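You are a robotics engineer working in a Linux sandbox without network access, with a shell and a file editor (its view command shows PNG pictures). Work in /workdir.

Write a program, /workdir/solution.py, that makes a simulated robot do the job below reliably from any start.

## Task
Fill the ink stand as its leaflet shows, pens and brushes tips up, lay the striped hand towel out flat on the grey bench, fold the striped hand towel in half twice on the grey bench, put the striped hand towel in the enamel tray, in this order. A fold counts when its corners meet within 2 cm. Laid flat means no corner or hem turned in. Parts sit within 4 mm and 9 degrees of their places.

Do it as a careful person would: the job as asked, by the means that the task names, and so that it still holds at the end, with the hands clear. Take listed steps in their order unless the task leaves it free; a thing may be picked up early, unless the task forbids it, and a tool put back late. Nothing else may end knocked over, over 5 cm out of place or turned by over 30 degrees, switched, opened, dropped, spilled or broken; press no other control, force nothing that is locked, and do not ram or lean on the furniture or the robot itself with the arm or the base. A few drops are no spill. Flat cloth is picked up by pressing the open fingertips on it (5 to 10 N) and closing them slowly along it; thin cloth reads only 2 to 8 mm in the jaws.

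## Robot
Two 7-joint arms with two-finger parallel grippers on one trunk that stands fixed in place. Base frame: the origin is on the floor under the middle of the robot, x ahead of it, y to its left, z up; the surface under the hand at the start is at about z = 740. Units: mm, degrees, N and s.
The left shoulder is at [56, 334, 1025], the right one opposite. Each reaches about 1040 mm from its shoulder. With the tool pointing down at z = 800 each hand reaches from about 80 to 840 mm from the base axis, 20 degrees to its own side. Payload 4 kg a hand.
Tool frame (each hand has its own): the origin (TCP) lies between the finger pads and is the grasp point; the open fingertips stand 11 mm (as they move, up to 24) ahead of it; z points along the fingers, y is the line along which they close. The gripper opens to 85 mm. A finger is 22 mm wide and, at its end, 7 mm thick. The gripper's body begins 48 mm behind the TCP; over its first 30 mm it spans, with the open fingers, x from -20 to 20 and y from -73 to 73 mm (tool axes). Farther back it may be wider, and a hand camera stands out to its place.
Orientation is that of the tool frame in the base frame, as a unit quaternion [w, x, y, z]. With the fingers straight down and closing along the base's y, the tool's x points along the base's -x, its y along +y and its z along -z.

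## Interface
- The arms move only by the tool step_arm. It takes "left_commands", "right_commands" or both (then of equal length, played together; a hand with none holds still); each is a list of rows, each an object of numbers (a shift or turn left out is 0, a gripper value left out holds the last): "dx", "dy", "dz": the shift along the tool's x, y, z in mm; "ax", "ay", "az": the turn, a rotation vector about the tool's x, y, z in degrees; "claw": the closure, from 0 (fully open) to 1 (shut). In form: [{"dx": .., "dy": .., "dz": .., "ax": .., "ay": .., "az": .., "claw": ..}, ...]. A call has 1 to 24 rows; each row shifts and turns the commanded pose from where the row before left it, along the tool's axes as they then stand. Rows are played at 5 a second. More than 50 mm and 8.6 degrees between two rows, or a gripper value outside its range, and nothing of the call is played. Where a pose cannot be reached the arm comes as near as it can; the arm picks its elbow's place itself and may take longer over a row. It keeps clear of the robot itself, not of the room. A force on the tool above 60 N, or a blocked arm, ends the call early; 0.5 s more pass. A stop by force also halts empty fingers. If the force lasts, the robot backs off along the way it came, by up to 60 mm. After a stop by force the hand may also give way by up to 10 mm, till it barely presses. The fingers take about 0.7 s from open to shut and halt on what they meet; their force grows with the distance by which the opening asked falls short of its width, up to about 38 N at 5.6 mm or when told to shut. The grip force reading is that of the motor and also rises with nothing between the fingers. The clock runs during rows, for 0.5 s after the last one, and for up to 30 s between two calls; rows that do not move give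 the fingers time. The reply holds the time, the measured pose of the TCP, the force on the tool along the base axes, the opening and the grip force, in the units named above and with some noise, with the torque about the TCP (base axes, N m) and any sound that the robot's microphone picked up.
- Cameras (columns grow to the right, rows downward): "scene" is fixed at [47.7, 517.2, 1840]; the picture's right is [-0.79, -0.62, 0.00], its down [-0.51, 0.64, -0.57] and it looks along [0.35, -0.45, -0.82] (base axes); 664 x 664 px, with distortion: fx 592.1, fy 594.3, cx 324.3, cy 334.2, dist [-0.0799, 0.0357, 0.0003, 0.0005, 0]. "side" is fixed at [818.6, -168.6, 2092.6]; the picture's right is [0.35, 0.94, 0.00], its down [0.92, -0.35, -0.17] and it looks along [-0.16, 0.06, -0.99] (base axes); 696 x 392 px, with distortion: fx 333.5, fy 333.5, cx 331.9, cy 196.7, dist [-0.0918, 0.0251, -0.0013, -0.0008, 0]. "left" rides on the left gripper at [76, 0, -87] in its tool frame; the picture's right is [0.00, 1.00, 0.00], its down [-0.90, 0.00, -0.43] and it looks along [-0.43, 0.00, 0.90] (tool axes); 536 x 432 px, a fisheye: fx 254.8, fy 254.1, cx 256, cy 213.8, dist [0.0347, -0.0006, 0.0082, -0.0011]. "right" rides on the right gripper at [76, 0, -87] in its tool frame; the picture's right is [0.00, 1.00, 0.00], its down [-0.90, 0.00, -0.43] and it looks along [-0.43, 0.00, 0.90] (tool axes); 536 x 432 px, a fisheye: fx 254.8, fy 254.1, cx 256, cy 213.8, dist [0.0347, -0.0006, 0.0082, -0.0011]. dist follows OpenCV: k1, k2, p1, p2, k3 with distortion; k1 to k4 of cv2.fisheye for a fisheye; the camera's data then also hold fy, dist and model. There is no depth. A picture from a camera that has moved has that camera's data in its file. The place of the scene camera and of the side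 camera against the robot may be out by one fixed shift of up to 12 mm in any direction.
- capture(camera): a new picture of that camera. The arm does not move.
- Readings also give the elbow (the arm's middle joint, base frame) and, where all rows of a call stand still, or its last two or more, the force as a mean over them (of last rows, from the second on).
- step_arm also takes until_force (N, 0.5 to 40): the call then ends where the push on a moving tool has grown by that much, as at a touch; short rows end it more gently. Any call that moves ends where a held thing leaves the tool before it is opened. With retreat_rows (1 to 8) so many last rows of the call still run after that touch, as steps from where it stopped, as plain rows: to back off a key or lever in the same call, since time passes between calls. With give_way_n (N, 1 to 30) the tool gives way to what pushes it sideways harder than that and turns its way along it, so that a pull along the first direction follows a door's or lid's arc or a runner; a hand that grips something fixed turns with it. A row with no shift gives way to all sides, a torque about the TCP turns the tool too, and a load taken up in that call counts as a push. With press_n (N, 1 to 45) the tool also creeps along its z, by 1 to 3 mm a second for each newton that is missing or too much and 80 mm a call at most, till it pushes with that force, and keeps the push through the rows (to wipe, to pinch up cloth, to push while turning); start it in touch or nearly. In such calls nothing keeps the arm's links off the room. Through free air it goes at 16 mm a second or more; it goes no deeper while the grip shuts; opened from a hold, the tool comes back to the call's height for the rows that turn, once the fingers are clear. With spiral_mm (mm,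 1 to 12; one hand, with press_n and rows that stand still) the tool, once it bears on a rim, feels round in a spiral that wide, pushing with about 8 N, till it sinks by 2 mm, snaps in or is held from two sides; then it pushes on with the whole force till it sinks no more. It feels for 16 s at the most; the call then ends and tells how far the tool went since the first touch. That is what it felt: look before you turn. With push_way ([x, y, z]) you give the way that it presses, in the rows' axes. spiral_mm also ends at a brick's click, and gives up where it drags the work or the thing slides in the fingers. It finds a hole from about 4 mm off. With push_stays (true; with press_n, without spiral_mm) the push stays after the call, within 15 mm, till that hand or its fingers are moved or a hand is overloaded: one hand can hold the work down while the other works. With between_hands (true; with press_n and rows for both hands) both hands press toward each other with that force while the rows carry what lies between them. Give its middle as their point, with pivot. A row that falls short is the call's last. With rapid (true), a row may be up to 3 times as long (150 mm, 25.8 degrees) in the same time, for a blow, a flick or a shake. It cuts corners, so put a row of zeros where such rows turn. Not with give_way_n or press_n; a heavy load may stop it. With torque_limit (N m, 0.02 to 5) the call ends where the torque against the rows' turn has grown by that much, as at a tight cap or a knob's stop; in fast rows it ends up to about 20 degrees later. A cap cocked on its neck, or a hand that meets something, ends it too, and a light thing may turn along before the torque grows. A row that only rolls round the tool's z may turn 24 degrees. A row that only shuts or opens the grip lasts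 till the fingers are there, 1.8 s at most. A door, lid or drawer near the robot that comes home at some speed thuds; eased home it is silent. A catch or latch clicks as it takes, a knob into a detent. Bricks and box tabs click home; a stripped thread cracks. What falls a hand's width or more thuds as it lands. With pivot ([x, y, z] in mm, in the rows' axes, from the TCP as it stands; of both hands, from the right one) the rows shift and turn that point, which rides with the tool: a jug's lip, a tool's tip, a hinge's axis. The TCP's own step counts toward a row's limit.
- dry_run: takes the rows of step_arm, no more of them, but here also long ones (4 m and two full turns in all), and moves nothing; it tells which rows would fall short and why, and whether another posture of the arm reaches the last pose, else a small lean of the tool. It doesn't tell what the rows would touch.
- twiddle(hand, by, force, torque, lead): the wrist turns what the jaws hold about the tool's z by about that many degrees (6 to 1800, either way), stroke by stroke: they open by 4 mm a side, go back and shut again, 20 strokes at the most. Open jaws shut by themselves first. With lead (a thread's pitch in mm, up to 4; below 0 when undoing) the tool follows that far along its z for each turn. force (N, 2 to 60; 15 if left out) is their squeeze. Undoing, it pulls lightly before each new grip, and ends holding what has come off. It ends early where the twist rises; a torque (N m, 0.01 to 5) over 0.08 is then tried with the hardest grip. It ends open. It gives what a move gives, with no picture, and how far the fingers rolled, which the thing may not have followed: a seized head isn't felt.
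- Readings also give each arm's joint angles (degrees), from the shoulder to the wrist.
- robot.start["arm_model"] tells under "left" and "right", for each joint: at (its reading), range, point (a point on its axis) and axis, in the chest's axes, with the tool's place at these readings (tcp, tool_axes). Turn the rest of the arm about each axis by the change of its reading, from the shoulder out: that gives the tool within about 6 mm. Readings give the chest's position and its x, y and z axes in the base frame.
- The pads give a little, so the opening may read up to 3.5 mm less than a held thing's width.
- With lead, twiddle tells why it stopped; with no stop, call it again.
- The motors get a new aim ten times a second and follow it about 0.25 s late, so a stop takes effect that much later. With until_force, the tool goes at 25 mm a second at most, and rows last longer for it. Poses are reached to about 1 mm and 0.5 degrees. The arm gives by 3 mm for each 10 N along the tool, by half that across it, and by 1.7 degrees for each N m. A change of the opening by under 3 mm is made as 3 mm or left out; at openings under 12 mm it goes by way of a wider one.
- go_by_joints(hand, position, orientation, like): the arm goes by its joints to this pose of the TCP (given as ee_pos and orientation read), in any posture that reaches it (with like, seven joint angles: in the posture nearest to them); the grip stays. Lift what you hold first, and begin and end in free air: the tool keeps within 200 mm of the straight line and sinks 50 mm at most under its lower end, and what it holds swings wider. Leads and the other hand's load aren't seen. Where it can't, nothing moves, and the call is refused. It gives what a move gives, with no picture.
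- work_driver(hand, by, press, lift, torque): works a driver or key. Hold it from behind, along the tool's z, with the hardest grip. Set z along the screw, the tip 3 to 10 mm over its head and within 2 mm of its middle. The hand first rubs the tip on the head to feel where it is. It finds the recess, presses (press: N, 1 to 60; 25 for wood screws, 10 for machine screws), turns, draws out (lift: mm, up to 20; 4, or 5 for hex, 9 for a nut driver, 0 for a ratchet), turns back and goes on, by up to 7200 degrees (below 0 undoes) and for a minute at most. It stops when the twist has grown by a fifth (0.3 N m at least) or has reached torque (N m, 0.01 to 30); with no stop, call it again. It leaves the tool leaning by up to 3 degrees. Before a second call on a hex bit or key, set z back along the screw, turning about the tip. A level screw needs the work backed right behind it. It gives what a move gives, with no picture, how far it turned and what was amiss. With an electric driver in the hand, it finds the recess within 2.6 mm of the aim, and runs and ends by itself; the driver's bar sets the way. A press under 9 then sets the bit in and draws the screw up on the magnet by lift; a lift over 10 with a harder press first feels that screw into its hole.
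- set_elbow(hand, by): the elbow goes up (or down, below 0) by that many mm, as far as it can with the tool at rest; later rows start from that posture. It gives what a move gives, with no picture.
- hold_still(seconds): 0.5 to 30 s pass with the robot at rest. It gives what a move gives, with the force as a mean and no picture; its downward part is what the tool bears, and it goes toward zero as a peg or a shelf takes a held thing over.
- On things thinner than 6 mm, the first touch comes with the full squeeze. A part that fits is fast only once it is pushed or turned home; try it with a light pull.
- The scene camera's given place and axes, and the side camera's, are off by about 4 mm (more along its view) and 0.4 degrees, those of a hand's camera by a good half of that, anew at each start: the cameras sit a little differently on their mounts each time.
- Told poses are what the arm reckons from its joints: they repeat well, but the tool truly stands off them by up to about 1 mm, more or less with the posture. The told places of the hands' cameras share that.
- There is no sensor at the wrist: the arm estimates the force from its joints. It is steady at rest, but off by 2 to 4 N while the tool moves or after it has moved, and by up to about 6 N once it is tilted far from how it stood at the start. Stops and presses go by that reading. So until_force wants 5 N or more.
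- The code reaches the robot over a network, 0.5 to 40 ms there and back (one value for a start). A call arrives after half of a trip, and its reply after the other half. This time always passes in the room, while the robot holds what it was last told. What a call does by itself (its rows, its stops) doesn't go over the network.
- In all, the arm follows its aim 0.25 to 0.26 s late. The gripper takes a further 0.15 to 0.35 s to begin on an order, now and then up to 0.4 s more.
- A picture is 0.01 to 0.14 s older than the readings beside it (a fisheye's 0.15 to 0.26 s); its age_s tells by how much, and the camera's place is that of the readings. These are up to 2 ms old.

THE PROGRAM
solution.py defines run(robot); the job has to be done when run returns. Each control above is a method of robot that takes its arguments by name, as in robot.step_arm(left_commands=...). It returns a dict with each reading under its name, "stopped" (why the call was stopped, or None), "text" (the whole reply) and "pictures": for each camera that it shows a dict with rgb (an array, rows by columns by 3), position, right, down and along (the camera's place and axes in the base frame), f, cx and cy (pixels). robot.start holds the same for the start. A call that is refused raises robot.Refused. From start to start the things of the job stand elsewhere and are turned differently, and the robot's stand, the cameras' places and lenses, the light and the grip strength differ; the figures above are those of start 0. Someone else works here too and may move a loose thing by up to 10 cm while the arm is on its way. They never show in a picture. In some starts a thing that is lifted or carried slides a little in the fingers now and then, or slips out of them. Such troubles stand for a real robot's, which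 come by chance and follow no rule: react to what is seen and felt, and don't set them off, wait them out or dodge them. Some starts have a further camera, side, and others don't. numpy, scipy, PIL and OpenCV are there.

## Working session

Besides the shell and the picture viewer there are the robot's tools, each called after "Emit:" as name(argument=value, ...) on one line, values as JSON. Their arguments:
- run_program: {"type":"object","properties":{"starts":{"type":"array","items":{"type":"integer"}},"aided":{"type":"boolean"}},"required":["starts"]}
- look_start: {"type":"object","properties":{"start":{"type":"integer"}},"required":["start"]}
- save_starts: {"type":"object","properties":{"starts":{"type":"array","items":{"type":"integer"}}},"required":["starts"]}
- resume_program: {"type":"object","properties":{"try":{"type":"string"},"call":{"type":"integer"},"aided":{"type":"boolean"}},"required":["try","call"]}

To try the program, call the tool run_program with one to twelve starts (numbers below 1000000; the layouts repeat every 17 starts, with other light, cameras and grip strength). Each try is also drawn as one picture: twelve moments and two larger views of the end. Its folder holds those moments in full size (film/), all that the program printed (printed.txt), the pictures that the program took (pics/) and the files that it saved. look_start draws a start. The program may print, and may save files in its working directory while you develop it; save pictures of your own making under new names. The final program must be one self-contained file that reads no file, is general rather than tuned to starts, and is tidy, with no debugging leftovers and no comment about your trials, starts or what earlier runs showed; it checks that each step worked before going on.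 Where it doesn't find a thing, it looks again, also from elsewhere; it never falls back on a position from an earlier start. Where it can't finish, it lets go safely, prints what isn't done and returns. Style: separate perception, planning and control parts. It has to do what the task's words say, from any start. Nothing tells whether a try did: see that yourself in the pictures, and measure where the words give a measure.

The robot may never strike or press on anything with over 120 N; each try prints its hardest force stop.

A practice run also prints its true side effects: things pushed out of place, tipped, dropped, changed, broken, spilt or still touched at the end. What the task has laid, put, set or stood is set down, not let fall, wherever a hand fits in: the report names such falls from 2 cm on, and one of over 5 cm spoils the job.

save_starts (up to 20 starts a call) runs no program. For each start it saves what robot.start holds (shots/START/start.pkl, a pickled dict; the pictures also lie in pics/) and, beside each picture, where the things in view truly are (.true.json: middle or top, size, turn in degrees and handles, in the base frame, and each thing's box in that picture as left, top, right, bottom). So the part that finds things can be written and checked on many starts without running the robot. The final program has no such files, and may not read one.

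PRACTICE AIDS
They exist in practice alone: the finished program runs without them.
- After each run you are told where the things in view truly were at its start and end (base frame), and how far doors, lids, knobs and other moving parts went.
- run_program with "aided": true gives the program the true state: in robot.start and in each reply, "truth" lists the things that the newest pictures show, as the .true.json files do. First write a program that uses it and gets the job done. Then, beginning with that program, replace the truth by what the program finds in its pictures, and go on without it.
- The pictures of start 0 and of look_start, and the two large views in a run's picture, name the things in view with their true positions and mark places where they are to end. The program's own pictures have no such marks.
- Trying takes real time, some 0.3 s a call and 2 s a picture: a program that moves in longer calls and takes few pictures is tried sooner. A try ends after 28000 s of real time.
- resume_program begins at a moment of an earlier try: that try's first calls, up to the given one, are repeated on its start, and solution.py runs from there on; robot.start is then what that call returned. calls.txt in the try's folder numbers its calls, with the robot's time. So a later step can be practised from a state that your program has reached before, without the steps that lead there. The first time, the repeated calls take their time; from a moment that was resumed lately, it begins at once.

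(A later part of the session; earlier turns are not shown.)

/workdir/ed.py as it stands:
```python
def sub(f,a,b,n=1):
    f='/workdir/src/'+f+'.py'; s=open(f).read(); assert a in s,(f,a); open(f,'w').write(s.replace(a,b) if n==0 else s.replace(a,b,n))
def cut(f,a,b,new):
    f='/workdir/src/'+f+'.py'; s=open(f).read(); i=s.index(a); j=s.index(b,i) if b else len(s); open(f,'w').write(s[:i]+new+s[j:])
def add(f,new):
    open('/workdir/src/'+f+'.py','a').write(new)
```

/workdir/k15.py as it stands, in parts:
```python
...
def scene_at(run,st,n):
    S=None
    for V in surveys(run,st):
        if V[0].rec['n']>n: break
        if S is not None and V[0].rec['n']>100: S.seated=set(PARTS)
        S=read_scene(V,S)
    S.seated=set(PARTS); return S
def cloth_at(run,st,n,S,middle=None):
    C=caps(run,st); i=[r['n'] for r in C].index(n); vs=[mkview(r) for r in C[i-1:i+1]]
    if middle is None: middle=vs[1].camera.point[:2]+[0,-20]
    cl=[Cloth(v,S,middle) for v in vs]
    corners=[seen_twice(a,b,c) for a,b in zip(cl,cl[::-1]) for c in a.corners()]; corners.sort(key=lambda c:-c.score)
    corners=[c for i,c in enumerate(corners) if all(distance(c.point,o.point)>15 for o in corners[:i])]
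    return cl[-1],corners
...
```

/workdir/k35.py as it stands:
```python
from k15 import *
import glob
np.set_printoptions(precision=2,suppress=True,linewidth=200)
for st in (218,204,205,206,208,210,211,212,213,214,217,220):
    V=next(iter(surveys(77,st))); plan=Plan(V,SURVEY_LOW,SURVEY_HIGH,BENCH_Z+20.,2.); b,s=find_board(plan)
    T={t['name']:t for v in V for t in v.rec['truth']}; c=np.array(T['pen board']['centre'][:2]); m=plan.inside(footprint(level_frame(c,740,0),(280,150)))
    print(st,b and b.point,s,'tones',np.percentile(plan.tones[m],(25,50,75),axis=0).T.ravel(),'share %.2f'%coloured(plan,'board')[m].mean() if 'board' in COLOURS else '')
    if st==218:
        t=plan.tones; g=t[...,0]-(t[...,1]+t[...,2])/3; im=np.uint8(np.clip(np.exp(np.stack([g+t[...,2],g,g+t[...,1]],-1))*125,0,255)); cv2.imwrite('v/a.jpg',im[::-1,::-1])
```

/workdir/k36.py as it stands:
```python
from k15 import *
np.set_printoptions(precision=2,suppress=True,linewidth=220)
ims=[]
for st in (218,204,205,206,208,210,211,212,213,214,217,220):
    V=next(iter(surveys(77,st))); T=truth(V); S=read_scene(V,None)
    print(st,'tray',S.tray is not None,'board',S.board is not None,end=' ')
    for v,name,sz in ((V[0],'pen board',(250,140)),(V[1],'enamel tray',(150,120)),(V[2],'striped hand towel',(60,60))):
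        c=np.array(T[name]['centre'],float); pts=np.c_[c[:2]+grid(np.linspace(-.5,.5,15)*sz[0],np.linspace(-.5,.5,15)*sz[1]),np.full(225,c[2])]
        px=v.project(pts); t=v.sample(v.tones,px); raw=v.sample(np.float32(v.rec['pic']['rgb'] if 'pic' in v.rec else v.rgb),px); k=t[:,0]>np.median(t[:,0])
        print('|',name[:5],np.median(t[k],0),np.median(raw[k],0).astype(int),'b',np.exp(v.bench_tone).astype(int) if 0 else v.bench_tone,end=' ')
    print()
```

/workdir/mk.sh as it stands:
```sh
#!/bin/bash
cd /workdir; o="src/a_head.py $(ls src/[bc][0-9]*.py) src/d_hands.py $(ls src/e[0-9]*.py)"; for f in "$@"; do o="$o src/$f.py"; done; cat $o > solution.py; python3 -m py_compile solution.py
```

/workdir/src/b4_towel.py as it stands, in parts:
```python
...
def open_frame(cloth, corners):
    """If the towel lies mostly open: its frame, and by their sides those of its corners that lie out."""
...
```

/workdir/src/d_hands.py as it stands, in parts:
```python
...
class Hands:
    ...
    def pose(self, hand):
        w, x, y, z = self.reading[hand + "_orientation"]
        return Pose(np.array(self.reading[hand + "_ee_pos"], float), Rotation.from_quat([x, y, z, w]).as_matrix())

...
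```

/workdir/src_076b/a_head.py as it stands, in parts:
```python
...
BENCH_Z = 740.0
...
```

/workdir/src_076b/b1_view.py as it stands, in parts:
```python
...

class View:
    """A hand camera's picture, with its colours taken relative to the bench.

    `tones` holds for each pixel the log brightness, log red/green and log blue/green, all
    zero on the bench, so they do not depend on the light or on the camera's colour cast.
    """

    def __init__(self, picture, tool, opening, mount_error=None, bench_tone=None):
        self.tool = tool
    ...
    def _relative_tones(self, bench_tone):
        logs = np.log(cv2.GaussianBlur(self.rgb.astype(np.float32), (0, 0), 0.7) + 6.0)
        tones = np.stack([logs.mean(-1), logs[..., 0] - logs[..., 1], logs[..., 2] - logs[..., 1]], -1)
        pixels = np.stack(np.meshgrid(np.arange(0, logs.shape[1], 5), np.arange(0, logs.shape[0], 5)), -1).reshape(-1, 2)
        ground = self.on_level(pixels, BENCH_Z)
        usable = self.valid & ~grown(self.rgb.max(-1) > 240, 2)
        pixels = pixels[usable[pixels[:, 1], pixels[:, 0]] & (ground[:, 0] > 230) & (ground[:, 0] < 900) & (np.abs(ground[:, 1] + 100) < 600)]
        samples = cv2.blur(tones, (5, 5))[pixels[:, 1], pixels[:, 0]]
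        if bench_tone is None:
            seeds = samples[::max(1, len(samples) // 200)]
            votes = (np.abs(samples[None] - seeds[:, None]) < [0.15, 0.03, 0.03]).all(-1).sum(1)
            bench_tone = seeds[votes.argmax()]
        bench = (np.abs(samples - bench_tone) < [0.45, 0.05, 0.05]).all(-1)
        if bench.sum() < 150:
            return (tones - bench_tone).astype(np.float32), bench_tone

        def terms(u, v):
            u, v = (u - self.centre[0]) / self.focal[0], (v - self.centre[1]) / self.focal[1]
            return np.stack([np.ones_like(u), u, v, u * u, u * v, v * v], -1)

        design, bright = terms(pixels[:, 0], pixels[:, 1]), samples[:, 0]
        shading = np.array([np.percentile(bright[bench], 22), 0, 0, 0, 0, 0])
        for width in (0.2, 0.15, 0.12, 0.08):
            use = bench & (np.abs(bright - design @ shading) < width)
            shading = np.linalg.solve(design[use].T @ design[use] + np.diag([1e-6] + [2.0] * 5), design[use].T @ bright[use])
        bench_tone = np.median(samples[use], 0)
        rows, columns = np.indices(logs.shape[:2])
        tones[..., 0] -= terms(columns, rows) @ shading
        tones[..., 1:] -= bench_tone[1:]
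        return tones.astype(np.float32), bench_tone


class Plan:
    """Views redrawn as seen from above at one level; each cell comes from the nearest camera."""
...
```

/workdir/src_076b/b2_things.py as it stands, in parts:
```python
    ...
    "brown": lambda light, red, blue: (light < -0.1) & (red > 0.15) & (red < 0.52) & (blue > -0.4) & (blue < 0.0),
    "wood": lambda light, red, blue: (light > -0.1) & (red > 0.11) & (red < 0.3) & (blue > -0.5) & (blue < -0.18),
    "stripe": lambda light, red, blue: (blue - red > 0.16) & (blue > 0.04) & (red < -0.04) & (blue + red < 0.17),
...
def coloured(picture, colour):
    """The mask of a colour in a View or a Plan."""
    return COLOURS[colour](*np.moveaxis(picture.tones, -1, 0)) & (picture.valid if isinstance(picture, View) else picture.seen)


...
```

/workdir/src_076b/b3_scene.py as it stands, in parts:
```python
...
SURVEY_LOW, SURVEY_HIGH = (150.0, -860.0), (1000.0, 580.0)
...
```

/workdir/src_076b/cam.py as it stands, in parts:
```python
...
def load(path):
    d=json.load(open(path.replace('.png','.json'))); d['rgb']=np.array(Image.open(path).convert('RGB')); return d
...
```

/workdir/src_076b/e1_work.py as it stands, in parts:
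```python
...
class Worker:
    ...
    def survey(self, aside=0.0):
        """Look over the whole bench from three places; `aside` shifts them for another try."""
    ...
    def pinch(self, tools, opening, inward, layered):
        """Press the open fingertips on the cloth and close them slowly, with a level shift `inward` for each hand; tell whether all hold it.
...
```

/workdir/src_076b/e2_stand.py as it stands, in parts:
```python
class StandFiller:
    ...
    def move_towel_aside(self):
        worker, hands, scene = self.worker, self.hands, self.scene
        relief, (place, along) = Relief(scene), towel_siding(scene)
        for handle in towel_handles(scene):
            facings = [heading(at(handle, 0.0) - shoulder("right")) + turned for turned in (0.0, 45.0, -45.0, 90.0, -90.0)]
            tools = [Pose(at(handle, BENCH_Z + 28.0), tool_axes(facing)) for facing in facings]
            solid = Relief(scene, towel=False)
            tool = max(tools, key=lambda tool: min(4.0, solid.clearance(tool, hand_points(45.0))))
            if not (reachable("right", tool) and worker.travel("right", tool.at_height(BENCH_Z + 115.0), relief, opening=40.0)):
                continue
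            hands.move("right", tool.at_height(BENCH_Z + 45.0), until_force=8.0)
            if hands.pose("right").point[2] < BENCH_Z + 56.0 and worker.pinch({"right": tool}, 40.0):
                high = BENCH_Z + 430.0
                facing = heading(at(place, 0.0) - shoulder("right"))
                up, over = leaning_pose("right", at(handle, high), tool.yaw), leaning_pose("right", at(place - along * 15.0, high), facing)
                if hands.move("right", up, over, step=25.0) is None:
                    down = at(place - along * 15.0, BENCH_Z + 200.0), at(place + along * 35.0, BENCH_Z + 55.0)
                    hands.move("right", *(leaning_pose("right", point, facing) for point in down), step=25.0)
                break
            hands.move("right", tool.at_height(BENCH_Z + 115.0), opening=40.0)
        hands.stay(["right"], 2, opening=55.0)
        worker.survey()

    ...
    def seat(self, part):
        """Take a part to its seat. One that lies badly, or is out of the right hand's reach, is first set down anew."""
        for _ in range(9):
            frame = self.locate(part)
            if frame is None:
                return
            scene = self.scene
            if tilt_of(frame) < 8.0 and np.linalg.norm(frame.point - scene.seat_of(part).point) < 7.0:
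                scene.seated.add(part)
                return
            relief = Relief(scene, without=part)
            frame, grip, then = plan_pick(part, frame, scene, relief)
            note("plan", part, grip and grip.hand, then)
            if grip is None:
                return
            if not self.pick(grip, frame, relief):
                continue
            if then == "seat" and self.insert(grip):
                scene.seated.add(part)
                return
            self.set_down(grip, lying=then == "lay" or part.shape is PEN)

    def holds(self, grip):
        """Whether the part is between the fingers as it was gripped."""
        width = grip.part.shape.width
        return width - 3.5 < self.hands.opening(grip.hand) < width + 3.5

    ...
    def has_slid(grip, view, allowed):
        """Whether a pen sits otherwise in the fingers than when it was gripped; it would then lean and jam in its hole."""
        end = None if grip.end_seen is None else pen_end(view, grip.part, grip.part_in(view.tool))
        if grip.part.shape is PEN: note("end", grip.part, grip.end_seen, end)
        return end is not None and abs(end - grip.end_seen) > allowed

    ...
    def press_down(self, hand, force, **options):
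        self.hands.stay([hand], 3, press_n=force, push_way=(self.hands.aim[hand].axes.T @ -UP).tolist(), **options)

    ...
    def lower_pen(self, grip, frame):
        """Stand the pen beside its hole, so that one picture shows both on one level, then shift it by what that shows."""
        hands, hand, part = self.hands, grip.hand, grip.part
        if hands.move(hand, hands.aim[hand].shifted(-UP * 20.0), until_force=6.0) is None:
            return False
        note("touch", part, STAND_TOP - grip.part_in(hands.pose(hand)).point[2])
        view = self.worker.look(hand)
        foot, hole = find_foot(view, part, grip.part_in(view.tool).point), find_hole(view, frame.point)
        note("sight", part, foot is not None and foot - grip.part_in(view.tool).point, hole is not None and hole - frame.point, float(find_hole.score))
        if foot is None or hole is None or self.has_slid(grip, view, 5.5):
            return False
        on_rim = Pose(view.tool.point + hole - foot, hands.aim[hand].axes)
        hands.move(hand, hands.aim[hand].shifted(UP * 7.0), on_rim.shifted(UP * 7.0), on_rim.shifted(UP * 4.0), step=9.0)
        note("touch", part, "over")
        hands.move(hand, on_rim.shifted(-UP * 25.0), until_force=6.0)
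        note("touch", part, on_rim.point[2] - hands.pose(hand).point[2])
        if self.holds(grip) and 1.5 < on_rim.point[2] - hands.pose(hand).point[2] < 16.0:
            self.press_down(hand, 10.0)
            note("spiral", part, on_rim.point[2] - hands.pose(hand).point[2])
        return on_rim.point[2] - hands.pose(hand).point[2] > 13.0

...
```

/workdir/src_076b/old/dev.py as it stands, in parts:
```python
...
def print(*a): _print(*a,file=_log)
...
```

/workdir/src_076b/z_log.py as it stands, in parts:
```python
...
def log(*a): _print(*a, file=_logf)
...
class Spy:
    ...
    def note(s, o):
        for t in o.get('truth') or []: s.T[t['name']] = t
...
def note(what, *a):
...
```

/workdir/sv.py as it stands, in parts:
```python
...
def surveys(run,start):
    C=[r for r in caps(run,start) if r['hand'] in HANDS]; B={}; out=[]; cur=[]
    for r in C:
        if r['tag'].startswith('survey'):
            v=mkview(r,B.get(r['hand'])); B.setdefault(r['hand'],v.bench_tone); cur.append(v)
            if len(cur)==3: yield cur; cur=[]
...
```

```bash
cd /workdir; cat > p1.py <<'E'
from ed import *
sub('e2_stand','worker.pinch({"right": tool}, 40.0)','worker.pinch({"right": tool}, 40.0, {"right": np.zeros(2)}, False)')
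sub('e2_stand','''            if grip is None:
                return
''','''            if grip is None:
                self.worker.survey(aside=45.0)
                return
''')
sub('e2_stand','return end is not None and abs(end - grip.end_seen) > allowed','return end is not None and min(abs(end - grip.end_seen), abs(end - 0.5)) > allowed')
sub('e2_stand','Whether a pen sits otherwise in the fingers than when it was gripped; it would then lean and jam in its hole.','Whether a pen sits neither as it was meant to nor as it did when it was gripped; it would then lean and jam in its hole.')
sub('e2_stand','''        if self.holds(grip) and 1.5 < on_rim.point[2] - hands.pose(hand).point[2] < 16.0:
            self.press_down(hand, 10.0)
            note("spiral", part, on_rim.point[2] - hands.pose(hand).point[2])
''','''        for short_of, options in ((16.0, {}), (15.0, {"spiral_mm": 4.0})):
            if self.holds(grip) and 1.5 < on_rim.point[2] - hands.pose(hand).point[2] < short_of:
                self.press_down(hand, 10.0, **options)
                note("spiral", part, on_rim.point[2] - hands.pose(hand).point[2])
''')
sub('b1_view','''        logs = np.log(cv2.GaussianBlur(self.rgb.astype(np.float32), (0, 0), 0.7) + 6.0)
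''','''        levels = cv2.GaussianBlur(self.rgb.astype(np.float32), (0, 0), 0.7)
        logs = np.log(levels + 6.0)
''')
sub('b1_view','return (tones - bench_tone).astype(np.float32), bench_tone','return np.dstack([tones[..., 0] - bench_tone[0], tints(levels, bench_tone)]).astype(np.float32), bench_tone')
sub('b1_view','''        tones[..., 0] -= terms(columns, rows) @ shading
        tones[..., 1:] -= bench_tone[1:]
        return tones.astype(np.float32), bench_tone
''','''        return np.dstack([tones[..., 0] - terms(columns, rows) @ shading, tints(levels, bench_tone)]).astype(np.float32), bench_tone
''')
sub('b1_view','''class View:''','''def tints(levels, bench_tone):
    """Log red/green and log blue/green without the colour cast. An overexposed channel counts as no darker than the others."""
    logs = np.log(levels + 6.0) - [bench_tone[1], 0.0, bench_tone[2]]
    logs += np.clip((levels - 242.0) / 8.0, 0.0, 1.0) * (logs.max(-1, keepdims=True) - logs)
    return logs[..., ::2] - logs[..., 1:2]


class View:''')
sub('b2_things','"wood": lambda light, red, blue: (light > -0.1) & (red > 0.11) & (red < 0.3) & (blue > -0.5) & (blue < -0.18),','"wood": lambda light, red, blue: (light > -0.1) & (red > np.where(light > 0.15, -0.02, 0.11)) & (red < 0.3) & (blue > -0.5) & (blue < -0.18),')
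E
cp -r src src_077; python3 p1.py; ./mk.sh z_log y6; (python3 k36.py; python3 k35.py) 2>&1 | cut -c1-260
```

```text
218 tray True board False | pen b [ 0.13  0.   -0.21] [255 253 180] b [ 5.25  0.01 -0.12] | ename [0.4  0.02 0.02] [250 242 226] b [ 5.08  0.01 -0.09] | strip [ 0.32  0.03 -0.02] [252 241 213] b [ 5.07  0.01 -0.1 ] 
204 tray True board True | pen b [ 0.17  0.2  -0.27] [190 155 110] b [ 4.83 -0.02 -0.06] | ename [ 0.49  0.06 -0.02] [193 194 174] b [ 4.7  -0.06 -0.08] | strip [ 0.35  0.08 -0.07] [183 180 153] b [ 4.73 -0.06 -0.08] 
205 tray True board True | pen b [ 0.14  0.17 -0.27] [253 223 159] b [ 5.18 -0.05 -0.03] | ename [0.41 0.   0.  ] [255 255 255] b [ 5.2  -0.06 -0.03] | strip [ 0.3   0.   -0.06] [254 254 239] b [ 5.17 -0.06 -0.03] 
206 tray True board True | pen b [ 0.2   0.18 -0.28] [220 187 133] b [ 4.95 -0.03 -0.04] | ename [ 0.44  0.   -0.  ] [254 254 247] b [ 5.06 -0.01 -0.02] | strip [ 0.35  0.06 -0.07] [249 237 216] b [ 5.04 -0.02 -0.02] 
208 tray True board True | pen b [ 0.16  0.09 -0.25] [254 231 173] b [ 5.21  0.   -0.05] | ename [0.4 0.  0. ] [254 254 254] b [ 5.11 -0.05 -0.07] | strip [ 0.24  0.   -0.02] [253 253 239] b [ 5.23 -0.05 -0.06] 
210 tray True board True | pen b [ 0.13  0.15 -0.26] [238 212 151] b [ 5.15 -0.04 -0.05] | ename [0.33 0.   0.  ] [254 254 254] b [ 5.23  0.03 -0.08] | strip [0.26 0.   0.  ] [254 254 250] b [ 5.23  0.03 -0.08] 
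211 tray True board True | pen b [ 0.2   0.2  -0.28] [207 172 118] b [ 4.84 -0.03 -0.09] | ename [ 0.54  0.07 -0.02] [206 205 187] b [ 4.78 -0.06 -0.07] | strip [ 0.3   0.09 -0.07] [184 180 157] b [ 4.74 -0.06 -0.07] 
212 tray True board True | pen b [ 0.18  0.19 -0.28] [245 198 136] b [ 5.06  0.01 -0.08] | ename [ 0.47  0.   -0.03] [255 253 231] b [ 5.07 -0.01 -0.07] | strip [ 0.4   0.06 -0.06] [244 230 201] b [ 4.96 -0.01 -0.07] 
213 tray True board True | pen b [ 0.19  0.19 -0.28] [222 185 128] b [ 4.95 -0.01 -0.07] | ename [0.46 0.   0.  ] [254 254 254] b [ 5.09 -0.05 -0.03] | strip [ 0.25  0.07 -0.06] [216 212 202] b [ 5.02 -0.05 -0.03] 
214 tray True board True | pen b [ 0.2   0.18 -0.28] [239 195 132] b [ 4.95  0.01 -0.09] | ename [ 0.47  0.04 -0.01] [246 233 212] b [ 4.93  0.01 -0.08] | strip [ 0.35  0.07 -0.06] [226 209 181] b [ 4.87  0.01 -0.09] 
217 tray True board True | pen b [ 0.2   0.19 -0.28] [221 186 134] b [ 4.96 -0.02 -0.04] | ename [ 0.47  0.05 -0.02] [216 227 220] b [ 4.94 -0.1  -0.01] | strip [ 0.18  0.07 -0.07] [203 209 195] b [ 5.03 -0.1  -0.01] 
220 tray True board True | pen b [ 0.19  0.18 -0.27] [234 192 130] b [ 5.01  0.   -0.1 ] | ename [ 0.43  0.04 -0.01] [238 224 198] b [ 4.95  0.02 -0.1 ] | strip [ 0.34  0.07 -0.06] [237 220 187] b [ 4.97  0.01 -0.1 ] 
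218 None None tones [-0.12  0.03  0.12  0.    0.08  0.2  -0.32 -0.26 -0.2 ] 
204 [444. 269. 749.] [310. 184.] tones [-0.17  0.05  0.17  0.2   0.22  0.23 -0.32 -0.29 -0.26] 
205 [405. 170. 749.] [308. 210.] tones [-0.17  0.03  0.14  0.15  0.19  0.22 -0.33 -0.3  -0.26] 
206 [401. 206. 749.] [308. 206.] tones [-0.16  0.09  0.18  0.18  0.21  0.22 -0.34 -0.31 -0.27] 
208 [446. 207. 749.] [310. 200.] tones [-0.13  0.08  0.15  0.07  0.13  0.21 -0.31 -0.28 -0.24] 
210 [401. 208. 749.] [312. 198.] tones [-0.17  0.    0.13  0.12  0.17  0.22 -0.34 -0.28 -0.24] 
211 [401. 113. 749.] [312. 200.] tones [-0.17  0.03  0.19  0.19  0.21  0.23 -0.32 -0.29 -0.26] 
212 [497. 209. 749.] [312. 200.] tones [-0.14  0.04  0.17  0.17  0.2   0.21 -0.33 -0.29 -0.26] 
213 [403. 117. 749.] [308. 196.] tones [-0.17  0.04  0.17  0.18  0.21  0.23 -0.34 -0.31 -0.26] 
214 [403. 207. 749.] [312. 196.] tones [-0.13  0.09  0.19  0.18  0.21  0.22 -0.35 -0.31 -0.26] 
217 [400. 162. 749.] [310. 202.] tones [-0.19  0.07  0.18  0.18  0.21  0.23 -0.35 -0.31 -0.27] 
220 [403. 211. 749.] [312. 204.] tones [-0.15  0.1   0.18  0.17  0.2   0.22 -0.33 -0.3  -0.26] 
```

```bash
cd /workdir; cat k23.py; python3 k23.py 'runs/077*'; python3 - <<'E'
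import json,glob
for s in range(17):
    T={}
    for f in glob.glob(f'/workdir/shots/{s}/pics/*.true.json'):
        d=json.load(open(f)); d=d if isinstance(d,list) else d.get('things',d)
        for t in d: T[t['name']]=t
    t=T.get('enamel tray'); st=T.get('ink stand')
    print(s,t and t['centre'],t and {k:v for k,v in t.items() if 'turn' in k or 'yaw' in k}, st and st['centre'])
E
sed -n 262,290p src/b4_towel.py; sed -n 1,16p src/c2_towel.py; cat src/z_log.py
```

```text
import glob,re,sys,pickle,os,numpy as np
np.set_printoptions(precision=0,suppress=True,linewidth=200)
for f in sorted(glob.glob((sys.argv[1] if len(sys.argv)>1 else 'runs/0[4-9]*_*')+'/log.txt')):
    d=os.path.dirname(f); prev=None
    for l in open(f,errors='ignore'):
        if 'fold seen' in l:
            n=int(re.search(r'#(\d+)',l).group(1))
            p=d+'/cap%03d.pkl'%n
            if not os.path.exists(p): continue
            t=[t for t in pickle.load(open(p,'rb'))['truth'] or [] if t['name'].startswith('striped')]
            if not t: continue
            c=np.array(t[0]['own_corners'],float)
            sp=max(np.linalg.norm(c[i]-c[j]) for i in range(4) for j in range(4))
            if sp<60:
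                r=c-[*c.mean(0)[:2],740]
                print(d[5:],'#%d'%n,'tray' if 'in tray' in l else 'fold','%.0f'%sp,' '.join(str(q) for q in r), '| pre', prev)
            else: prev=' '.join(str(q) for q in np.array([c[0]-c[1],c[3]-c[2]]))+' y %s'%c[:,1]
077_start213 #384 fold 12 [-2.  1.  4.] [-4. -4.  4.] [0. 2. 3.] [6. 1. 1.] | pre [-1.  0.  2.] [5. 4. 1.] y [-312. -312.  -58.  -54.]
077_start213 #400 tray 41 [-14. -10.   6.] [-5. -4.  5.] [1. 1. 6.] [19. 14.  8.] | pre [-1.  0.  2.] [5. 4. 1.] y [-312. -312.  -58.  -54.]
077_start218 #309 fold 26 [-8. -8.  1.] [-12.  -2.   2.] [6. 8. 3.] [14.  4.  5.] | pre [2. 1. 1.] [5. 7. 2.] y [  21.   20. -238. -231.]
077_start218 #551 fold 23 [-9. -0.  7.] [14.  2.  7.] [0. 0. 2.] [-5. -2.  4.] | pre [ 2.  0. -2.] [-3. -2. -4.] y [-233. -233.   23.   21.]
0 [411.0, -347.0, 752.0] {'yaw': -81.0} [611.0, -91.0, 753.0]
1 [360.0, -486.0, 752.0] {'yaw': -107.0} [559.0, -173.0, 753.0]
2 [396.0, -401.0, 752.0] {'yaw': -91.0} [582.0, -105.0, 753.0]
3 [356.0, -422.0, 752.0] {'yaw': -91.0} [569.0, -115.0, 753.0]
4 [410.0, -418.0, 752.0] {'yaw': -106.0} [629.0, -116.0, 753.0]
5 [364.0, -427.0, 752.0] {'yaw': -93.0} [595.0, -133.0, 753.0]
6 [385.0, -402.0, 752.0] {'yaw': -105.0} [588.0, -126.0, 753.0]
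7 [376.0, -530.0, 752.0] {'yaw': -92.0} [574.0, -222.0, 753.0]
8 [465.0, -421.0, 752.0] {'yaw': -87.0} [689.0, -97.0, 753.0]
9 [384.0, -496.0, 752.0] {'yaw': -101.0} [560.0, -227.0, 753.0]
10 [401.0, -427.0, 752.0] {'yaw': -98.0} [568.0, -124.0, 753.0]
11 [357.0, -412.0, 752.0] {'yaw': -80.0} [573.0, -140.0, 753.0]
12 [419.0, -461.0, 752.0] {'yaw': -103.0} [623.0, -165.0, 753.0]
13 None None [580.0, -144.0, 753.0]
14 [365.0, -411.0, 752.0] {'yaw': -93.0} [558.0, -126.0, 753.0]
15 [484.0, -349.0, 752.0] {'yaw': -89.0} [677.0, -92.0, 753.0]
16 [362.0, -401.0, 752.0] {'yaw': -92.0} [594.0, -109.0, 753.0]
    left = np.percentile(y[np.abs(x) < 30.0], 99.5)
    near, far = np.percentile(x[np.abs(y - left + 21.0) < 14.0], (0.3, 99.7))
    pieces = [(cloth.plan.xy[piece] - middle) @ axes for piece in blobs(cloth.stripes(), 12)]
    pieces = [along for along in (piece[piece[:, 1] > left - 26.0, 0] for piece in pieces) if len(along) > 10]
    own = [along.min() for along in pieces if len(along) > 450 and np.ptp(along) > 70.0]
    below = [along.max() for along in pieces if along.min() < near + 12.0 and along.max() < near + 45.0]
    top = own[0] if own else max(below, default=near)
    lengthwise = max(top - near, 2.0 * (far - near - 2.0) - TOWEL_WIDTH)
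    return float(np.hypot(lengthwise, np.ptp(y[np.abs(x - near - 33.0) < 12.0]) - TOWEL_LENGTH / 2))


def lies_in_tray(cloth, tray):
    """Whether the stripes show inside the tray alone, on a patch the size of the folded towel, with none fanned out from a lower layer."""
    stripes = cloth.stripes()
    if cloth.plan.area(stripes) < 2.0 * STRIPE_WIDTH * TOWEL_WIDTH / 2:
        return False
    _, _, length, width = cloth.plan.rectangle(stripes)
    outside = stripes & ~cloth.plan.inside(footprint(tray, TRAY_SIZE))
    return bool(cloth.plan.area(outside) < 60.0 and length < 192.0 and width < 145.0 and -18.0 < wrap(length - STRIPE_WIDTH, STRIPE_PERIOD) < 16.0)


def clear_corners(corners):
    return [corner for corner in corners if corner.score > 0.55 and corner.height < 16.0]


def corner_merit(corner):
    """How sure a pinch there is to take this corner and nothing else."""
    return corner.score + min(corner.free, 50.0) / 100.0

# --------------------------------------------------------------------------------------
# Planning: the towel
# --------------------------------------------------------------------------------------

HEM_OPENING, HEM_DEPTH, HEM_OFFSET = 44.0, 27.0, 13.0
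LONG_SPAN, HANGING = TOWEL_LENGTH - 2 * HEM_OFFSET, 200.0
PAST_EDGE, EDGE_CLEARANCE, EDGE_LEAN = 10.0, 45.0, 32.0
RIDGE_OPENING, PACKET_OPENING = 78.0, 56.0
TENT_HEIGHT = 28.0


def tip_pose(point, facing, lean=(0.0, 0.0)):
    """The tool pose that has the closed fingertips at a point."""
    axes = tool_axes(facing, lean)
    return Pose(np.asarray(point, float) - axes[:, 2] * FINGER_REACH, axes)
import sys as _sys, os as _os, re as _re, pickle as _pickle, time as _time
np.set_printoptions(precision=1, suppress=True, linewidth=220)
_logf = open('log.txt', 'w', buffering=1)
_print = print
def log(*a): _print(*a, file=_logf)
try: RUN, START = [int(a) for a in _re.findall(r'\d+', _os.path.basename(_os.getcwd()))[:2]]
except Exception: RUN = START = 0
LIMIT = 700
class Spy:
    def __init__(s, robot):
        if 'arm_model' not in robot.start: robot.start.update({k: v for k, v in _pickle.load(open('/workdir/shots/%d/start.pkl' % (START % 17), 'rb')).items() if k in ('arm_model',)})
        s.r = robot; s.start = robot.start; s.Refused = robot.Refused; s.n = 0; s.T = {}; s.last = robot.start; s.note(robot.start); s.t0 = _time.time()
    def note(s, o):
        for t in o.get('truth') or []: s.T[t['name']] = t
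    def step_arm(s, **k):
        if s.last['t'] - s.start['t'] > LIMIT: raise TimeoutError('limit')
        o = s.r.step_arm(**k); s.n += 1; s.note(o); s.last = o
        opt = {a: (np.round(np.asarray(b, float), 2).tolist()) for a, b in k.items() if not a.endswith('_commands')}
        for h in HANDS:
            if h + '_commands' in k:
                ex = [l[:110] for l in o['text'].split('\n') if ('out of reach' in l or 'first touch' in l or 'sound' in l or 'short' in l or 'clear of' in l)]
                el = o[h + '_elbow']; s.wall = s.T['grey bench']['top'][1] - 590 if 'grey bench' in s.T else -9999
                if 'passed its' in (o['stopped'] or '') or 'block' in (o['stopped'] or ''): ex.append('STOP %s %s %s' % (np.array(o[h + '_joint angles']), el, o['stopped']))
                if el[2] < 1000 or el[1] < s.wall + 130: ex.append('ELBOW %s' % el)
                log('  #%d t%.0f %s' % (s.n, o['t'], h[0].upper()), len(k[h + '_commands']), np.array(o[h + '_ee_pos']), 'w%.1f g%.0f' % (o[h + '_gripper_width'], o[h + '_grasp_force']), 'F', np.array(o[h + '_wrist_force']), opt or '', (o['stopped'] or '')[8:90], *ex)
        return o
    def capture(s, camera):
        o = s.r.capture(camera=camera); s.n += 1; s.note(o)
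        rec = {k: v for k, v in s.last.items() if k.endswith(('_pos', '_orientation', '_width', 'angles'))}
        rec['truth'] = o.get('truth'); rec['tag'] = _sys._getframe(3).f_code.co_name + '<' + _sys._getframe(4).f_code.co_name; W = getattr(s, 'worker', None)
        if W and camera in HANDS: rec['mount'] = W.mount_error[camera]; rec['bench'] = W.bench_tone[camera]
        _pickle.dump(rec, open('cap%03d.pkl' % s.n, 'wb'))
        log('  #%d cap' % s.n, camera, rec['tag'], 'wall %.0f' % (_time.time() - s.t0))
        return o
    def __getattr__(s, n):
        f = getattr(s.r, n)
        def g(**k):
            try: o = f(**k)
            except s.Refused as e: log('* REFUSED', n, str(e)[:300]); raise
            s.n += 1; s.note(o); s.last = {**s.last, **o}
            if n != 'hold_still': log('  #%d t%.0f' % (s.n, o.get('t', 0)), n, k.get('hand'), np.array(k.get('like', [])), np.array(o.get('%s_joint angles' % k.get('hand'), [])), o.get('stopped'))
            return o
        return g

def note(what, *a):
    T = SPY.T; out = []; part = None
    if sys_caller() in ('TowelWork', 'Spreader', 'Folder'): return towel_note(what, *a)
    for x in a:
        if isinstance(x, Part): part = x; out.append(x.colour)
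        elif isinstance(x, Pose):
            t = T.get(part.name if part else 'ink stand')
            c = x.place(UP * part.shape.height / 2) if part else x.point - UP * 13
            out.append('%s yaw %.1f tilt %.0f' % (c, x.yaw, tilt_of(x)))
            if t: out.append('ERR %s %.1f' % (c - t['centre'], wrap(x.yaw - t['yaw'], 90)))
        elif isinstance(x, np.ndarray): out.append(np.array2string(x, precision=2))
        elif isinstance(x, float): out.append('%.2f' % x)
        else: out.append(x)
    if what == 'examine': out.append('c%.2f' % getattr(fit_part, 'miss', 0))
    if part and what in ('touch', 'spiral', 'seated', 'not seated', 'sight') and part.name in T and 'ink stand' in T:
        t, st = T[part.name], T['ink stand']; F = level_frame(st['centre'], SEAT_Z + part.shape.height / 2, st['yaw'] + 90)
        out.append('TRUE off %s yaw %d tilt %d stand %s %s' % (F.local(t['centre']) - at(part.seat, 0), t['yaw'] - st['yaw'], t['tilt'], st['centre'][:2], st['yaw']))
    log('*', what, *out)

def sys_caller(): return type(_sys._getframe(2).f_locals.get('self')).__name__
def towel_note(what, *a):
    t = SPY.T.get('striped hand towel', {}); c = np.array(t.get('own_corners', np.zeros((4, 3))), float); out = []
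    for x in a:
        if isinstance(x, Cloth):
            out.append('area %.2f' % (x.area / TOWEL_LENGTH / TOWEL_WIDTH)); cl = x
        elif isinstance(x, list) and x and isinstance(x[0], Corner):
            for k in x[:5]:
                d = np.linalg.norm(c[:, :2] - k.point, axis=1); i = d.argmin()
                if k.score > 0.4: out.append('%s%.2f h%.0f f%.0f %s' % ('S' if k.striped else 'C', k.score, k.height, k.free, 'c%d:%.0f' % (i, d[i]) if d[i] < 25 else 'FALSE'))
        elif isinstance(x, Pose): out.append('%s %.1f' % (x.point[:2], x.yaw))
        elif isinstance(x, float): out.append('%.1f' % x)
        elif what == 'open' and isinstance(x, list): out.append(' '.join(''.join('+' if q > 0 else '-' for q in k) for k in x))
        else: out.append(x)
    if what == 'wings': out.append('true %s' % np.linalg.norm(c[:, :2] - a[2], axis=1).astype(int))
    if what in ('inspect', 'fold seen', 'trail', 'wings'):
        im = draw_cloth(cl, a[2] if what == 'inspect' else [], c); cv2.imwrite('i%03d.jpg' % SPY.n, im[..., ::-1])
    if what.startswith('fold'): out.append('meet %s' % np.array([np.linalg.norm(c[i] - c[j]) for i, j in ((0, 3), (1, 2), (0, 1), (2, 3), (0, 2), (1, 3))]).astype(int))
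    if what in ('open', 'slid') or what == 'fold plan': out.append('diag %d' % (np.linalg.norm(c[0] - c[2]) - np.linalg.norm(c[1] - c[3])))
    if what.startswith('fold s') or what == 'fold dragged': out.append('y %s' % c[:, 1].astype(int))
    if what in ('released', 'slid') or what.startswith('fold'): out.append('x %s' % (c[:, 0] - SPY.worker.scene.front).astype(int))
    if what == 'took':
        out.append('lay %s %s' % ((c[0] - c[1]).astype(int), (c[3] - c[2]).astype(int)))
        for h in a[0]:
            d = np.linalg.norm(c - tip_of(SPY.worker.hands.pose(h)), axis=1); out.append('%s->c%d:%.0f' % (h[0], d.argmin(), d.min()))
    log('*', '#%d t%.0f' % (SPY.n, SPY.last['t']), what, *out, '| open', t.get('lies_open'), 'top %.0f' % (t.get('top_z', 0) - 740), 'z', (c[:, 2] - 740).astype(int))
def draw_cloth(C, corners, truth):
    t = C.plan.tones; g = t[..., 0] - (t[..., 1] + t[..., 2]) / 3
    im = np.ascontiguousarray(np.uint8(np.clip(np.exp(np.stack([g + t[..., 1], g, g + t[..., 2]], -1)) * 125, 0, 255))); P = C.plan; q = lambda p: tuple(int(round(a)) for a in P.cells(p))
    for p in C.outline()[::3]: im[q(p)[1], q(p)[0]] = (255, 255, 0)
    corners = [c for c in corners if c.score > 0.4]
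    for c in corners:
        col = (255, 0, 0) if c.striped else (0, 200, 0)
        cv2.line(im, q(c.point), q(c.point + c.long * 40), col, 1); cv2.line(im, q(c.point), q(c.point + c.short * 20), col, 1)
    for i, p in enumerate(truth): cv2.circle(im, q(C.view.on_level(C.view.project(np.array(p)), P.z)), 5, [(255, 0, 0), (0, 160, 0), (255, 0, 255), (0, 0, 0)][i], 2)
    im = np.ascontiguousarray(im[::-1, ::-1]); H, W = im.shape[:2]
    for c in corners: u, v = q(c.point); cv2.putText(im, '%d h%d' % (c.score * 100, c.height), (W - u + 5, H - v - 5), 0, 0.55, (255, 255, 0), 1)
    im = np.ascontiguousarray(im[40:-40, 60:-60]); cv2.putText(im, '%d #%d' % (START, SPY.n), (5, 20), 0, 0.7, (255, 255, 255), 2)
    return im
```

```bash
cd /workdir; python3 k23.py 'runs/0[5-7]*_*' | grep -B1 ' tray ' | cut -c1-110; for d in $(python3 k23.py 'runs/0[67]*_*' | grep ' tray ' | cut -d' ' -f1 | uniq); do echo $d; grep -B14 'in tray' runs/$d/log.txt | grep -E 'took|dragged|in tray' | cut -c1-250;  grep 'fold seen' runs/$d/log.txt | grep -B1 'in tray' | head -1 | cut -c1-120; done
```

```text
058_start29 #100 fold 9 [-0.  2.  8.] [-2. -2.  5.] [-1.  1.  3.] [ 4. -1.  1.] | pre [-1. -2.  4.] [1. 2. 1.]
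058_start29 #117 tray 14 [-2.  0. 10.] [-5. -2.  7.] [-2.  2.  6.] [ 9. -2.  5.] | pre [-1. -2.  4.] [1. 2. 1.
058_start62 #173 fold 19 [-3. -4.  2.] [ 1. -2.  1.] [9. 8. 7.] [-6. -2.  2.] | pre [ 0. -4. -3.] [-2. -3. -2.
058_start62 #190 tray 20 [-6. -5.  5.] [ 2. -2.  5.] [10.  7. 12.] [-6.  0.  6.] | pre [ 0. -4. -3.] [-2. -3. 
058_start63 #181 fold 9 [2. 0. 1.] [-1.  1.  2.] [-1.  2.  7.] [ 0. -3.  9.] | pre [1. 1. 2.] [5. 2. 2.] y [ -
058_start63 #198 tray 12 [ 6.  2. 19.] [-0. -0. 16.] [-2.  2. 19.] [-4. -4. 19.] | pre [1. 1. 2.] [5. 2. 2.] y
--
062_start63 #118 fold 11 [ 0.  3. 10.] [-3.  0.  6.] [0. 0. 4.] [ 2. -3.  1.] | pre [0. 0. 5.] [ 2. -2.  2.] y
062_start63 #135 tray 10 [ 1.  4. 12.] [-3. -1. 10.] [-1.  0.  8.] [ 3. -3.  5.] | pre [0. 0. 5.] [ 2. -2.  2.
062_start79 #116 fold 23 [7. 4. 1.] [7. 2. 3.] [-15.  -4.   1.] [ 2. -0.  5.] | pre [-1.  1.  6.] [2. 3. 2.] y
062_start79 #133 tray 53 [13. 22.  5.] [ 8. 10.  7.] [-18. -22.   5.] [ -3. -10.   6.] | pre [-1.  1.  6.] [2.
062_start80 #104 fold 13 [0. 3. 8.] [-3. -3.  7.] [-5. -1.  6.] [7. 1. 1.] | pre [-2. -2.  2.] [3. 1. 2.] y [-
062_start80 #121 tray 25 [-4. -1. 11.] [-8. -7.  6.] [-1.  4.  6.] [14.  4.  5.] | pre [-2. -2.  2.] [3. 1. 2.
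062_start83 #137 fold 22 [6. 6. 1.] [-6. -8.  1.] [-8. -6.  9.] [8. 7. 4.] | pre [-2.  4.  1.] [0. 2. 0.] y [ 
062_start83 #154 tray 34 [18.  6.  5.] [-9. -4.  5.] [-14.  -4.  10.] [4. 2. 9.] | pre [-2.  4.  1.] [0. 2. 0.
062_start97 #121 fold 12 [-2.  2. 10.] [-2.  2.  4.] [ 1. -1.  2.] [ 4. -3.  1.] | pre [1. 1. 9.] [ 1. -1.  2.
062_start97 #151 tray 12 [ 2.  5. 13.] [-2. -1.  7.] [-0. -1.  6.] [ 0. -4.  5.] | pre [1. 1. 9.] [ 1. -1.  2.
069_start151 #28 fold 22 [6. 3. 1.] [6. 2. 3.] [-14.  -6.   1.] [0. 1. 6.] | pre [0. 6. 0.] [1. 8. 2.] y [  97
069_start151 #43 tray 37 [12.  9. 18.] [ 8.  4. 16.] [-19.  -8.   6.] [-2. -5. 10.] | pre [0. 6. 0.] [1. 8. 2.
--
073_start151 #116 fold 6 [ 2. -1.  1.] [-0. -1.  3.] [-2.  1.  4.] [0. 0. 6.] | pre [0. 1. 1.] [2. 2. 2.] y [ 
073_start151 #131 tray 8 [3. 2. 5.] [-1. -1.  6.] [-4. -0.  7.] [ 1. -0.  9.] | pre [0. 1. 1.] [2. 2. 2.] y [ 
--
076_start15 #122 fold 18 [1. 1. 1.] [-5. -3.  2.] [-7.  0.  4.] [11.  2.  5.] | pre [-1.  2.  1.] [2. 5. 2.] y
076_start15 #137 tray 14 [1. 2. 5.] [-4. -4.  7.] [-6. -1.  8.] [ 8.  2. 10.] | pre [-1.  2.  1.] [2. 5. 2.] y
076_start151 #124 fold 18 [1. 2. 1.] [-5. -2.  2.] [-7. -0.  4.] [11.  1.  5.] | pre [-1.  2.  1.] [4. 4. 2.] 
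076_start151 #139 tray 14 [2. 2. 5.] [-4. -4.  6.] [-6. -0.  8.] [8. 2. 9.] | pre [-1.  2.  1.] [4. 4. 2.] y [
--
076_start80 #160 fold 13 [8. 2. 9.] [-4. -1.  4.] [-4.  0.  2.] [-0. -2.  1.] | pre [0. 1. 2.] [1. 0. 2.] y [-
076_start80 #176 tray 20 [-0. -4. 14.] [-5. -5.  7.] [-3.  1.  6.] [9. 9. 5.] | pre [0. 1. 2.] [1. 0. 2.] y [-
076_start97 #138 fold 18 [-2. -3. 10.] [-3. -4.  8.] [-5.  0.  1.] [10.  6.  1.] | pre [ 1. -1.  4.] [ 0. -2. 
076_start97 #154 tray 45 [-14. -13.  16.] [-4. -9.  9.] [-2.  6.  5.] [20. 15.  5.] | pre [ 1. -1.  4.] [ 0. -
077_start213 #384 fold 12 [-2.  1.  4.] [-4. -4.  4.] [0. 2. 3.] [6. 1. 1.] | pre [-1.  0.  2.] [5. 4. 1.] y [
077_start213 #400 tray 41 [-14. -10.   6.] [-5. -4.  5.] [1. 1. 6.] [19. 14.  8.] | pre [-1.  0.  2.] [5. 4. 1
062_start63
* #126 t285 took {'right': (10.1, None)} r->c3:153 | open 0.21 top 44 z [10  6  4  1]
* #128 t292 fold dragged meet [7 3 4 5 3 9] y [-373 -375 -374 -373] x [149 145 148 153] | open 0.19 top 50 z [11  9  8  5]
* #135 t304 fold seen area 0.54 in tray [ 422.4 -460.8] -13.2 True meet [10  3  6  5  6  8] y [-369 -374 -373 -376] x [149 145 147 151] | open 0.22 top 38 z [12 10  8  5]
* #118 t264 fold seen area 0.26 [ 340.5 -144.1] 1.7 183.2 134.4 95.7 meet [11  3  5  4  6  7] y [-56 -59 -59 -62] x [24 
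062_start79
* #124 t270 took {'right': (8.0, None)} r->c3:153 | open 0.21 top 47 z [1 3 1 5]
* #126 t277 fold dragged meet [40 41 15 18 55 25] y [-329 -344 -380 -368] x [118 116  95 109] | open 0.21 top 52 z [5 7 5 8]
* #133 t289 fold seen area 0.53 in tray [ 358.1 -409.5] 10.5 True meet [34 40 13 19 53 21] y [-329 -341 -372 -360] x [119 114  88 103] | open 0.24 top 43 z [5 7 5 6]
* #116 t252 fold seen area 0.26 [287.1 -95.9] 2.3 181.0 143.5 92.3 meet [ 7 22  2 17 23  5] y [ -8 -10 -16 -12] x [30 30
062_start80
* #112 t256 took {'right': (6.0, None)} r->c3:150 | open 0.19 top 49 z [7 6 5 1]
* #114 t263 fold dragged meet [24 15  4 15 13 27] y [-387 -389 -375 -373] x [123 121 128 143] | open 0.19 top 56 z [9 6 7 5]
* #121 t279 fold seen area 0.53 in tray [ 422.9 -458.9] -13.5 True meet [19 13  8 15  7 24] y [-378 -384 -373 -373] x [124 120 127 142] | open 0.23 top 39 z [11  6  6  5]
* #104 t235 fold seen area 0.25 [ 339.5 -137.9] 0.0 180.0 136.0 93.2 meet [10  3  6 13  6 12] y [-50 -56 -54 -52] x [23 
062_start83
* #145 t315 took {'right': (6.6, None)} r->c1:148 | open 0.2 top 41 z [1 1 9 5]
* #147 t322 fold dragged meet [15  7 28 19 33 14] y [-264 -281 -282 -275] x [159 136 131 149] | open 0.18 top 48 z [ 7  5 11  9]
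* #154 t332 fold seen area 0.52 in tray [ 484.7 -346.4] 1.0 True meet [15  7 29 18 33 14] y [-265 -276 -275 -270] x [159 132 127 145] | open 0.2 top 43 z [ 5  5 10  9]
* #137 t295 fold seen area 0.27 [382.  -36.8] 0.0 180.0 143.0 93.9 meet [ 3  8 19 21 20 21] y [49 35 37 50] x [27 14 12 
062_start97
* #142 t305 took {'right': (9.2, None)} r->c3:152 | open 0.2 top 46 z [9 4 2 1]
* #144 t312 fold dragged meet [8 2 6 1 7 3] y [-367 -370 -369 -369] x [135 135 137 138] | open 0.18 top 51 z [13  7  6  5]
* #151 t322 fold seen area 0.54 in tray [ 417.8 -458.6] -13.3 True meet [12  2  9  3  9  4] y [-364 -370 -370 -373] x [138 133 135 136] | open 0.22 top 39 z [13  7  6  5]
* #121 t271 fold seen area 0.25 [ 344.7 -150.5] 7.7 184.2 134.0 93.5 meet [11  4  6  3  9  8] y [-72 -72 -75 -77] x [25 
069_start151
* #36 t269 took {'right': (4.4, None)} r->c3:163 | open 0.24 top 37 z [1 3 1 6]
* #38 t276 fold dragged meet [22 31  6 16 37 16] y [-258 -263 -275 -273] x [137 134 106 122] | open 0.21 top 46 z [18 16  7 11]
* #43 t283 fold seen area 0.55 in tray [ 486.8 -346. ] 0.6 True meet [21 31  6 17 37 14] y [-258 -263 -275 -272] x [137 133 106 123] | open 0.23 top 45 z [18 16  6 10]
* #28 t252 fold seen area 0.26 [387.  -31.5] 3.0 184.1 142.0 91.6 meet [ 8 21  2 16 21  6] y [55 54 46 53] x [30 30 10 2
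073_start151
* #124 t266 took {'right': (9.2, None)} r->c0:144 | open 0.22 top 31 z [1 3 4 6]
* #126 t274 fold dragged meet [4 3 5 5 7 4] y [-266 -269 -267 -267] x [122 118 115 120] | open 0.22 top 36 z [5 6 7 9]
* #131 t280 fold seen area 0.55 in tray [ 487.  -346.2] 0.9 True [140. 126.] meet [4 3 5 5 7 3] y [-267 -270 -269 -269] x [122 118 115 120] | open 0.24 top 36 z [5 6 7 9]
* #116 t249 fold seen area 0.26 [392.5 -32.6] 0.4 181.1 135.1 96.0 meet [5 3 3 3 6 3] y [51 51 53 52] x [29 26 24 27] | 
076_start15
* #130 t286 took {'right': (12.1, None)} lay [ 5  4 -1] [16  3  2] r->c3:147 | open 0.23 top 30 z [1 2 4 6]
* #132 t295 fold dragged meet [ 8  3  8 14  8 13] y [-263 -269 -266 -263] x [115 110 108 122] | open 0.24 top 36 z [ 5  7  8 10]
* #137 t300 fold seen area 0.53 in tray [ 487.4 -345.8] 0.9 True [143. 132.] meet [ 8  3  8 14  8 13] y [-263 -269 -266 -263] x [115 110 108 122] | open 0.25 top 32 z [ 5  7  8 10]
* #122 t270 fold seen area 0.26 [391.2 -32.3] -0.7 181.3 137.2 95.0 meet [10  4  7 18  8 17] y [54 50 53 55] x [30 24 22
076_start151
* #132 t290 took {'right': (12.4, None)} lay [ 5  4 -1] [18  1  1] r->c3:144 | open 0.23 top 32 z [1 2 4 5]
* #134 t298 fold dragged meet [ 8  3  8 14  8 14] y [-271 -277 -274 -272] x [105  99  98 112] | open 0.22 top 45 z [5 6 8 9]
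* #139 t304 fold seen area 0.55 in tray [ 486.5 -346.1] 0.9 True [139.  131.1] meet [ 8  3  8 14  8 14] y [-271 -277 -274 -272] x [105  99  98 112] | open 0.24 top 35 z [5 6 8 9]
* #124 t274 fold seen area 0.26 [392.8 -34.4] -2.7 181.7 138.2 94.6 meet [10  3  7 18  8 16] y [55 51 53 54] x [35 29 27
076_start80
* #169 t379 took {'right': (6.5, None)} lay [11  3  5] [ 4 -2 -1] r->c0:148 | open 0.22 top 36 z [9 4 2 1]
* #171 t387 fold dragged meet [17  6  8 14  9 19] y [-367 -369 -363 -355] x [108 103 105 117] | open 0.23 top 41 z [14  7  6  5]
* #176 t392 fold seen area 0.53 in tray [ 422.6 -459.1] -13.4 True [151.5 125.3] meet [18  6  8 14  9 19] y [-368 -369 -363 -355] x [108 103 105 117] | open 0.26 top 25 z [14  7  6  5]
* #160 t359 fold seen area 0.25 [ 345.6 -133.3] -2.5 181.5 133.5 94.8 meet [12  2 12  3 13  4] y [-43 -46 -45 -47] x [41
076_start97
* #147 t317 took {'right': (6.8, None)} lay [-1 -3  4] [15  5  0] r->c0:137 | open 0.22 top 45 z [12  8  1  1]
* #149 t325 fold dragged meet [44 14 12 23 24 34] y [-385 -381 -367 -357] x [ 92 101 104 125] | open 0.23 top 53 z [16  9  5  5]
* #154 t330 fold seen area 0.54 in tray [ 418.  -458.8] -13.4 True [161.3 138. ] meet [44 15 12 22 25 34] y [-385 -381 -366 -357] x [ 92 101 104 125] | open 0.27 top 37 z [16  9  5  5]
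* #138 t298 fold seen area 0.25 [ 321.5 -139.5] 0.0 189.0 134.0 89.4 meet [17  8  2 16  9 17] y [-54 -55 -51 -45] x [23 
077_start213
* #393 t740 took {'right': (10.1, None)} lay [1 2 0] [ 6  0 -2] r->c1:142 | open 0.21 top 46 z [4 4 3 1]
* #395 t748 fold dragged meet [43  7 12 23 20 31] y [-416 -409 -404 -391] x [ 85  95 101 120] | open 0.23 top 47 z [5 5 6 9]
* #400 t753 fold seen area 0.54 in tray [ 385.4 -494.1] -10.7 False [160.4 131.7] meet [40  7 10 22 18 30] y [-415 -409 -404 -391] x [ 86  95 101 119] | open 0.25 top 35 z [6 5 6 8]
* #384 t719 fold seen area 0.25 [ 331.5 -186.7] 0.0 183.0 134.0 91.1 meet [ 9  7  5  6  3 12] y [-102 -107 -101 -102] x 
```

```bash
cd /workdir; python3 - <<'E'
from k15 import *
np.set_printoptions(precision=2,suppress=True,linewidth=200)
V=next(iter(surveys(77,218))); plan=Plan(V,SURVEY_LOW,SURVEY_HIGH,BENCH_Z+20.,2.)
t=plan.tones; g=t[...,0]-(t[...,1]+t[...,2])/3; im=np.uint8(np.clip(np.exp(np.stack([g+t[...,2],g,g+t[...,1]],-1))*125,0,255)); m=coloured(plan,'wood'); im2=im.copy(); im2[m]=(0,0,255)
cv2.imwrite('v/a.jpg',np.hstack([im[::-1,::-1][:,:400],im2[::-1,::-1][:,:400]]))
S=scene_at(77,208,400)
for n in (500,540,581):
    cl,co=cloth_at(77,208,n,S); fr,found=open_frame(cl,co); print(n,cl.area/354/256,[round(c.score,2) for c in co],list(found),np.percentile(cl.plan.tones[cl.mask&(cl.stripe<0.1)],(10,50,90),axis=0).T.ravel())
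t=cl.plan.tones; g=t[...,0]-(t[...,1]+t[...,2])/3; im=np.uint8(np.clip(np.exp(np.stack([g+t[...,2],g,g+t[...,1]],-1))*125,0,255))
cv2.imwrite('v/b.jpg',np.hstack([im[::-1,::-1],np.dstack([np.uint8(cl.cover[::-1,::-1]*255)]*3)]))
E
```

```text
500 1.0068635240112995 [0.97, 0.78, 0.47, 0.21] [(1, -1), (-1, -1)] [ 0.21  0.24  0.32  0.    0.    0.   -0.01  0.    0.  ]
540 1.0132525600282485 [0.92, 0.84, 0.83, 0.49] [(1, -1), (-1, 1), (-1, -1)] [ 0.27  0.3   0.36  0.    0.    0.   -0.08 -0.    0.  ]
581 1.007514565677966 [0.82, 0.7, 0.7, 0.48] [(1, 1), (1, -1), (-1, -1)] [ 0.22  0.28  0.35  0.    0.    0.   -0.    0.    0.  ]
```

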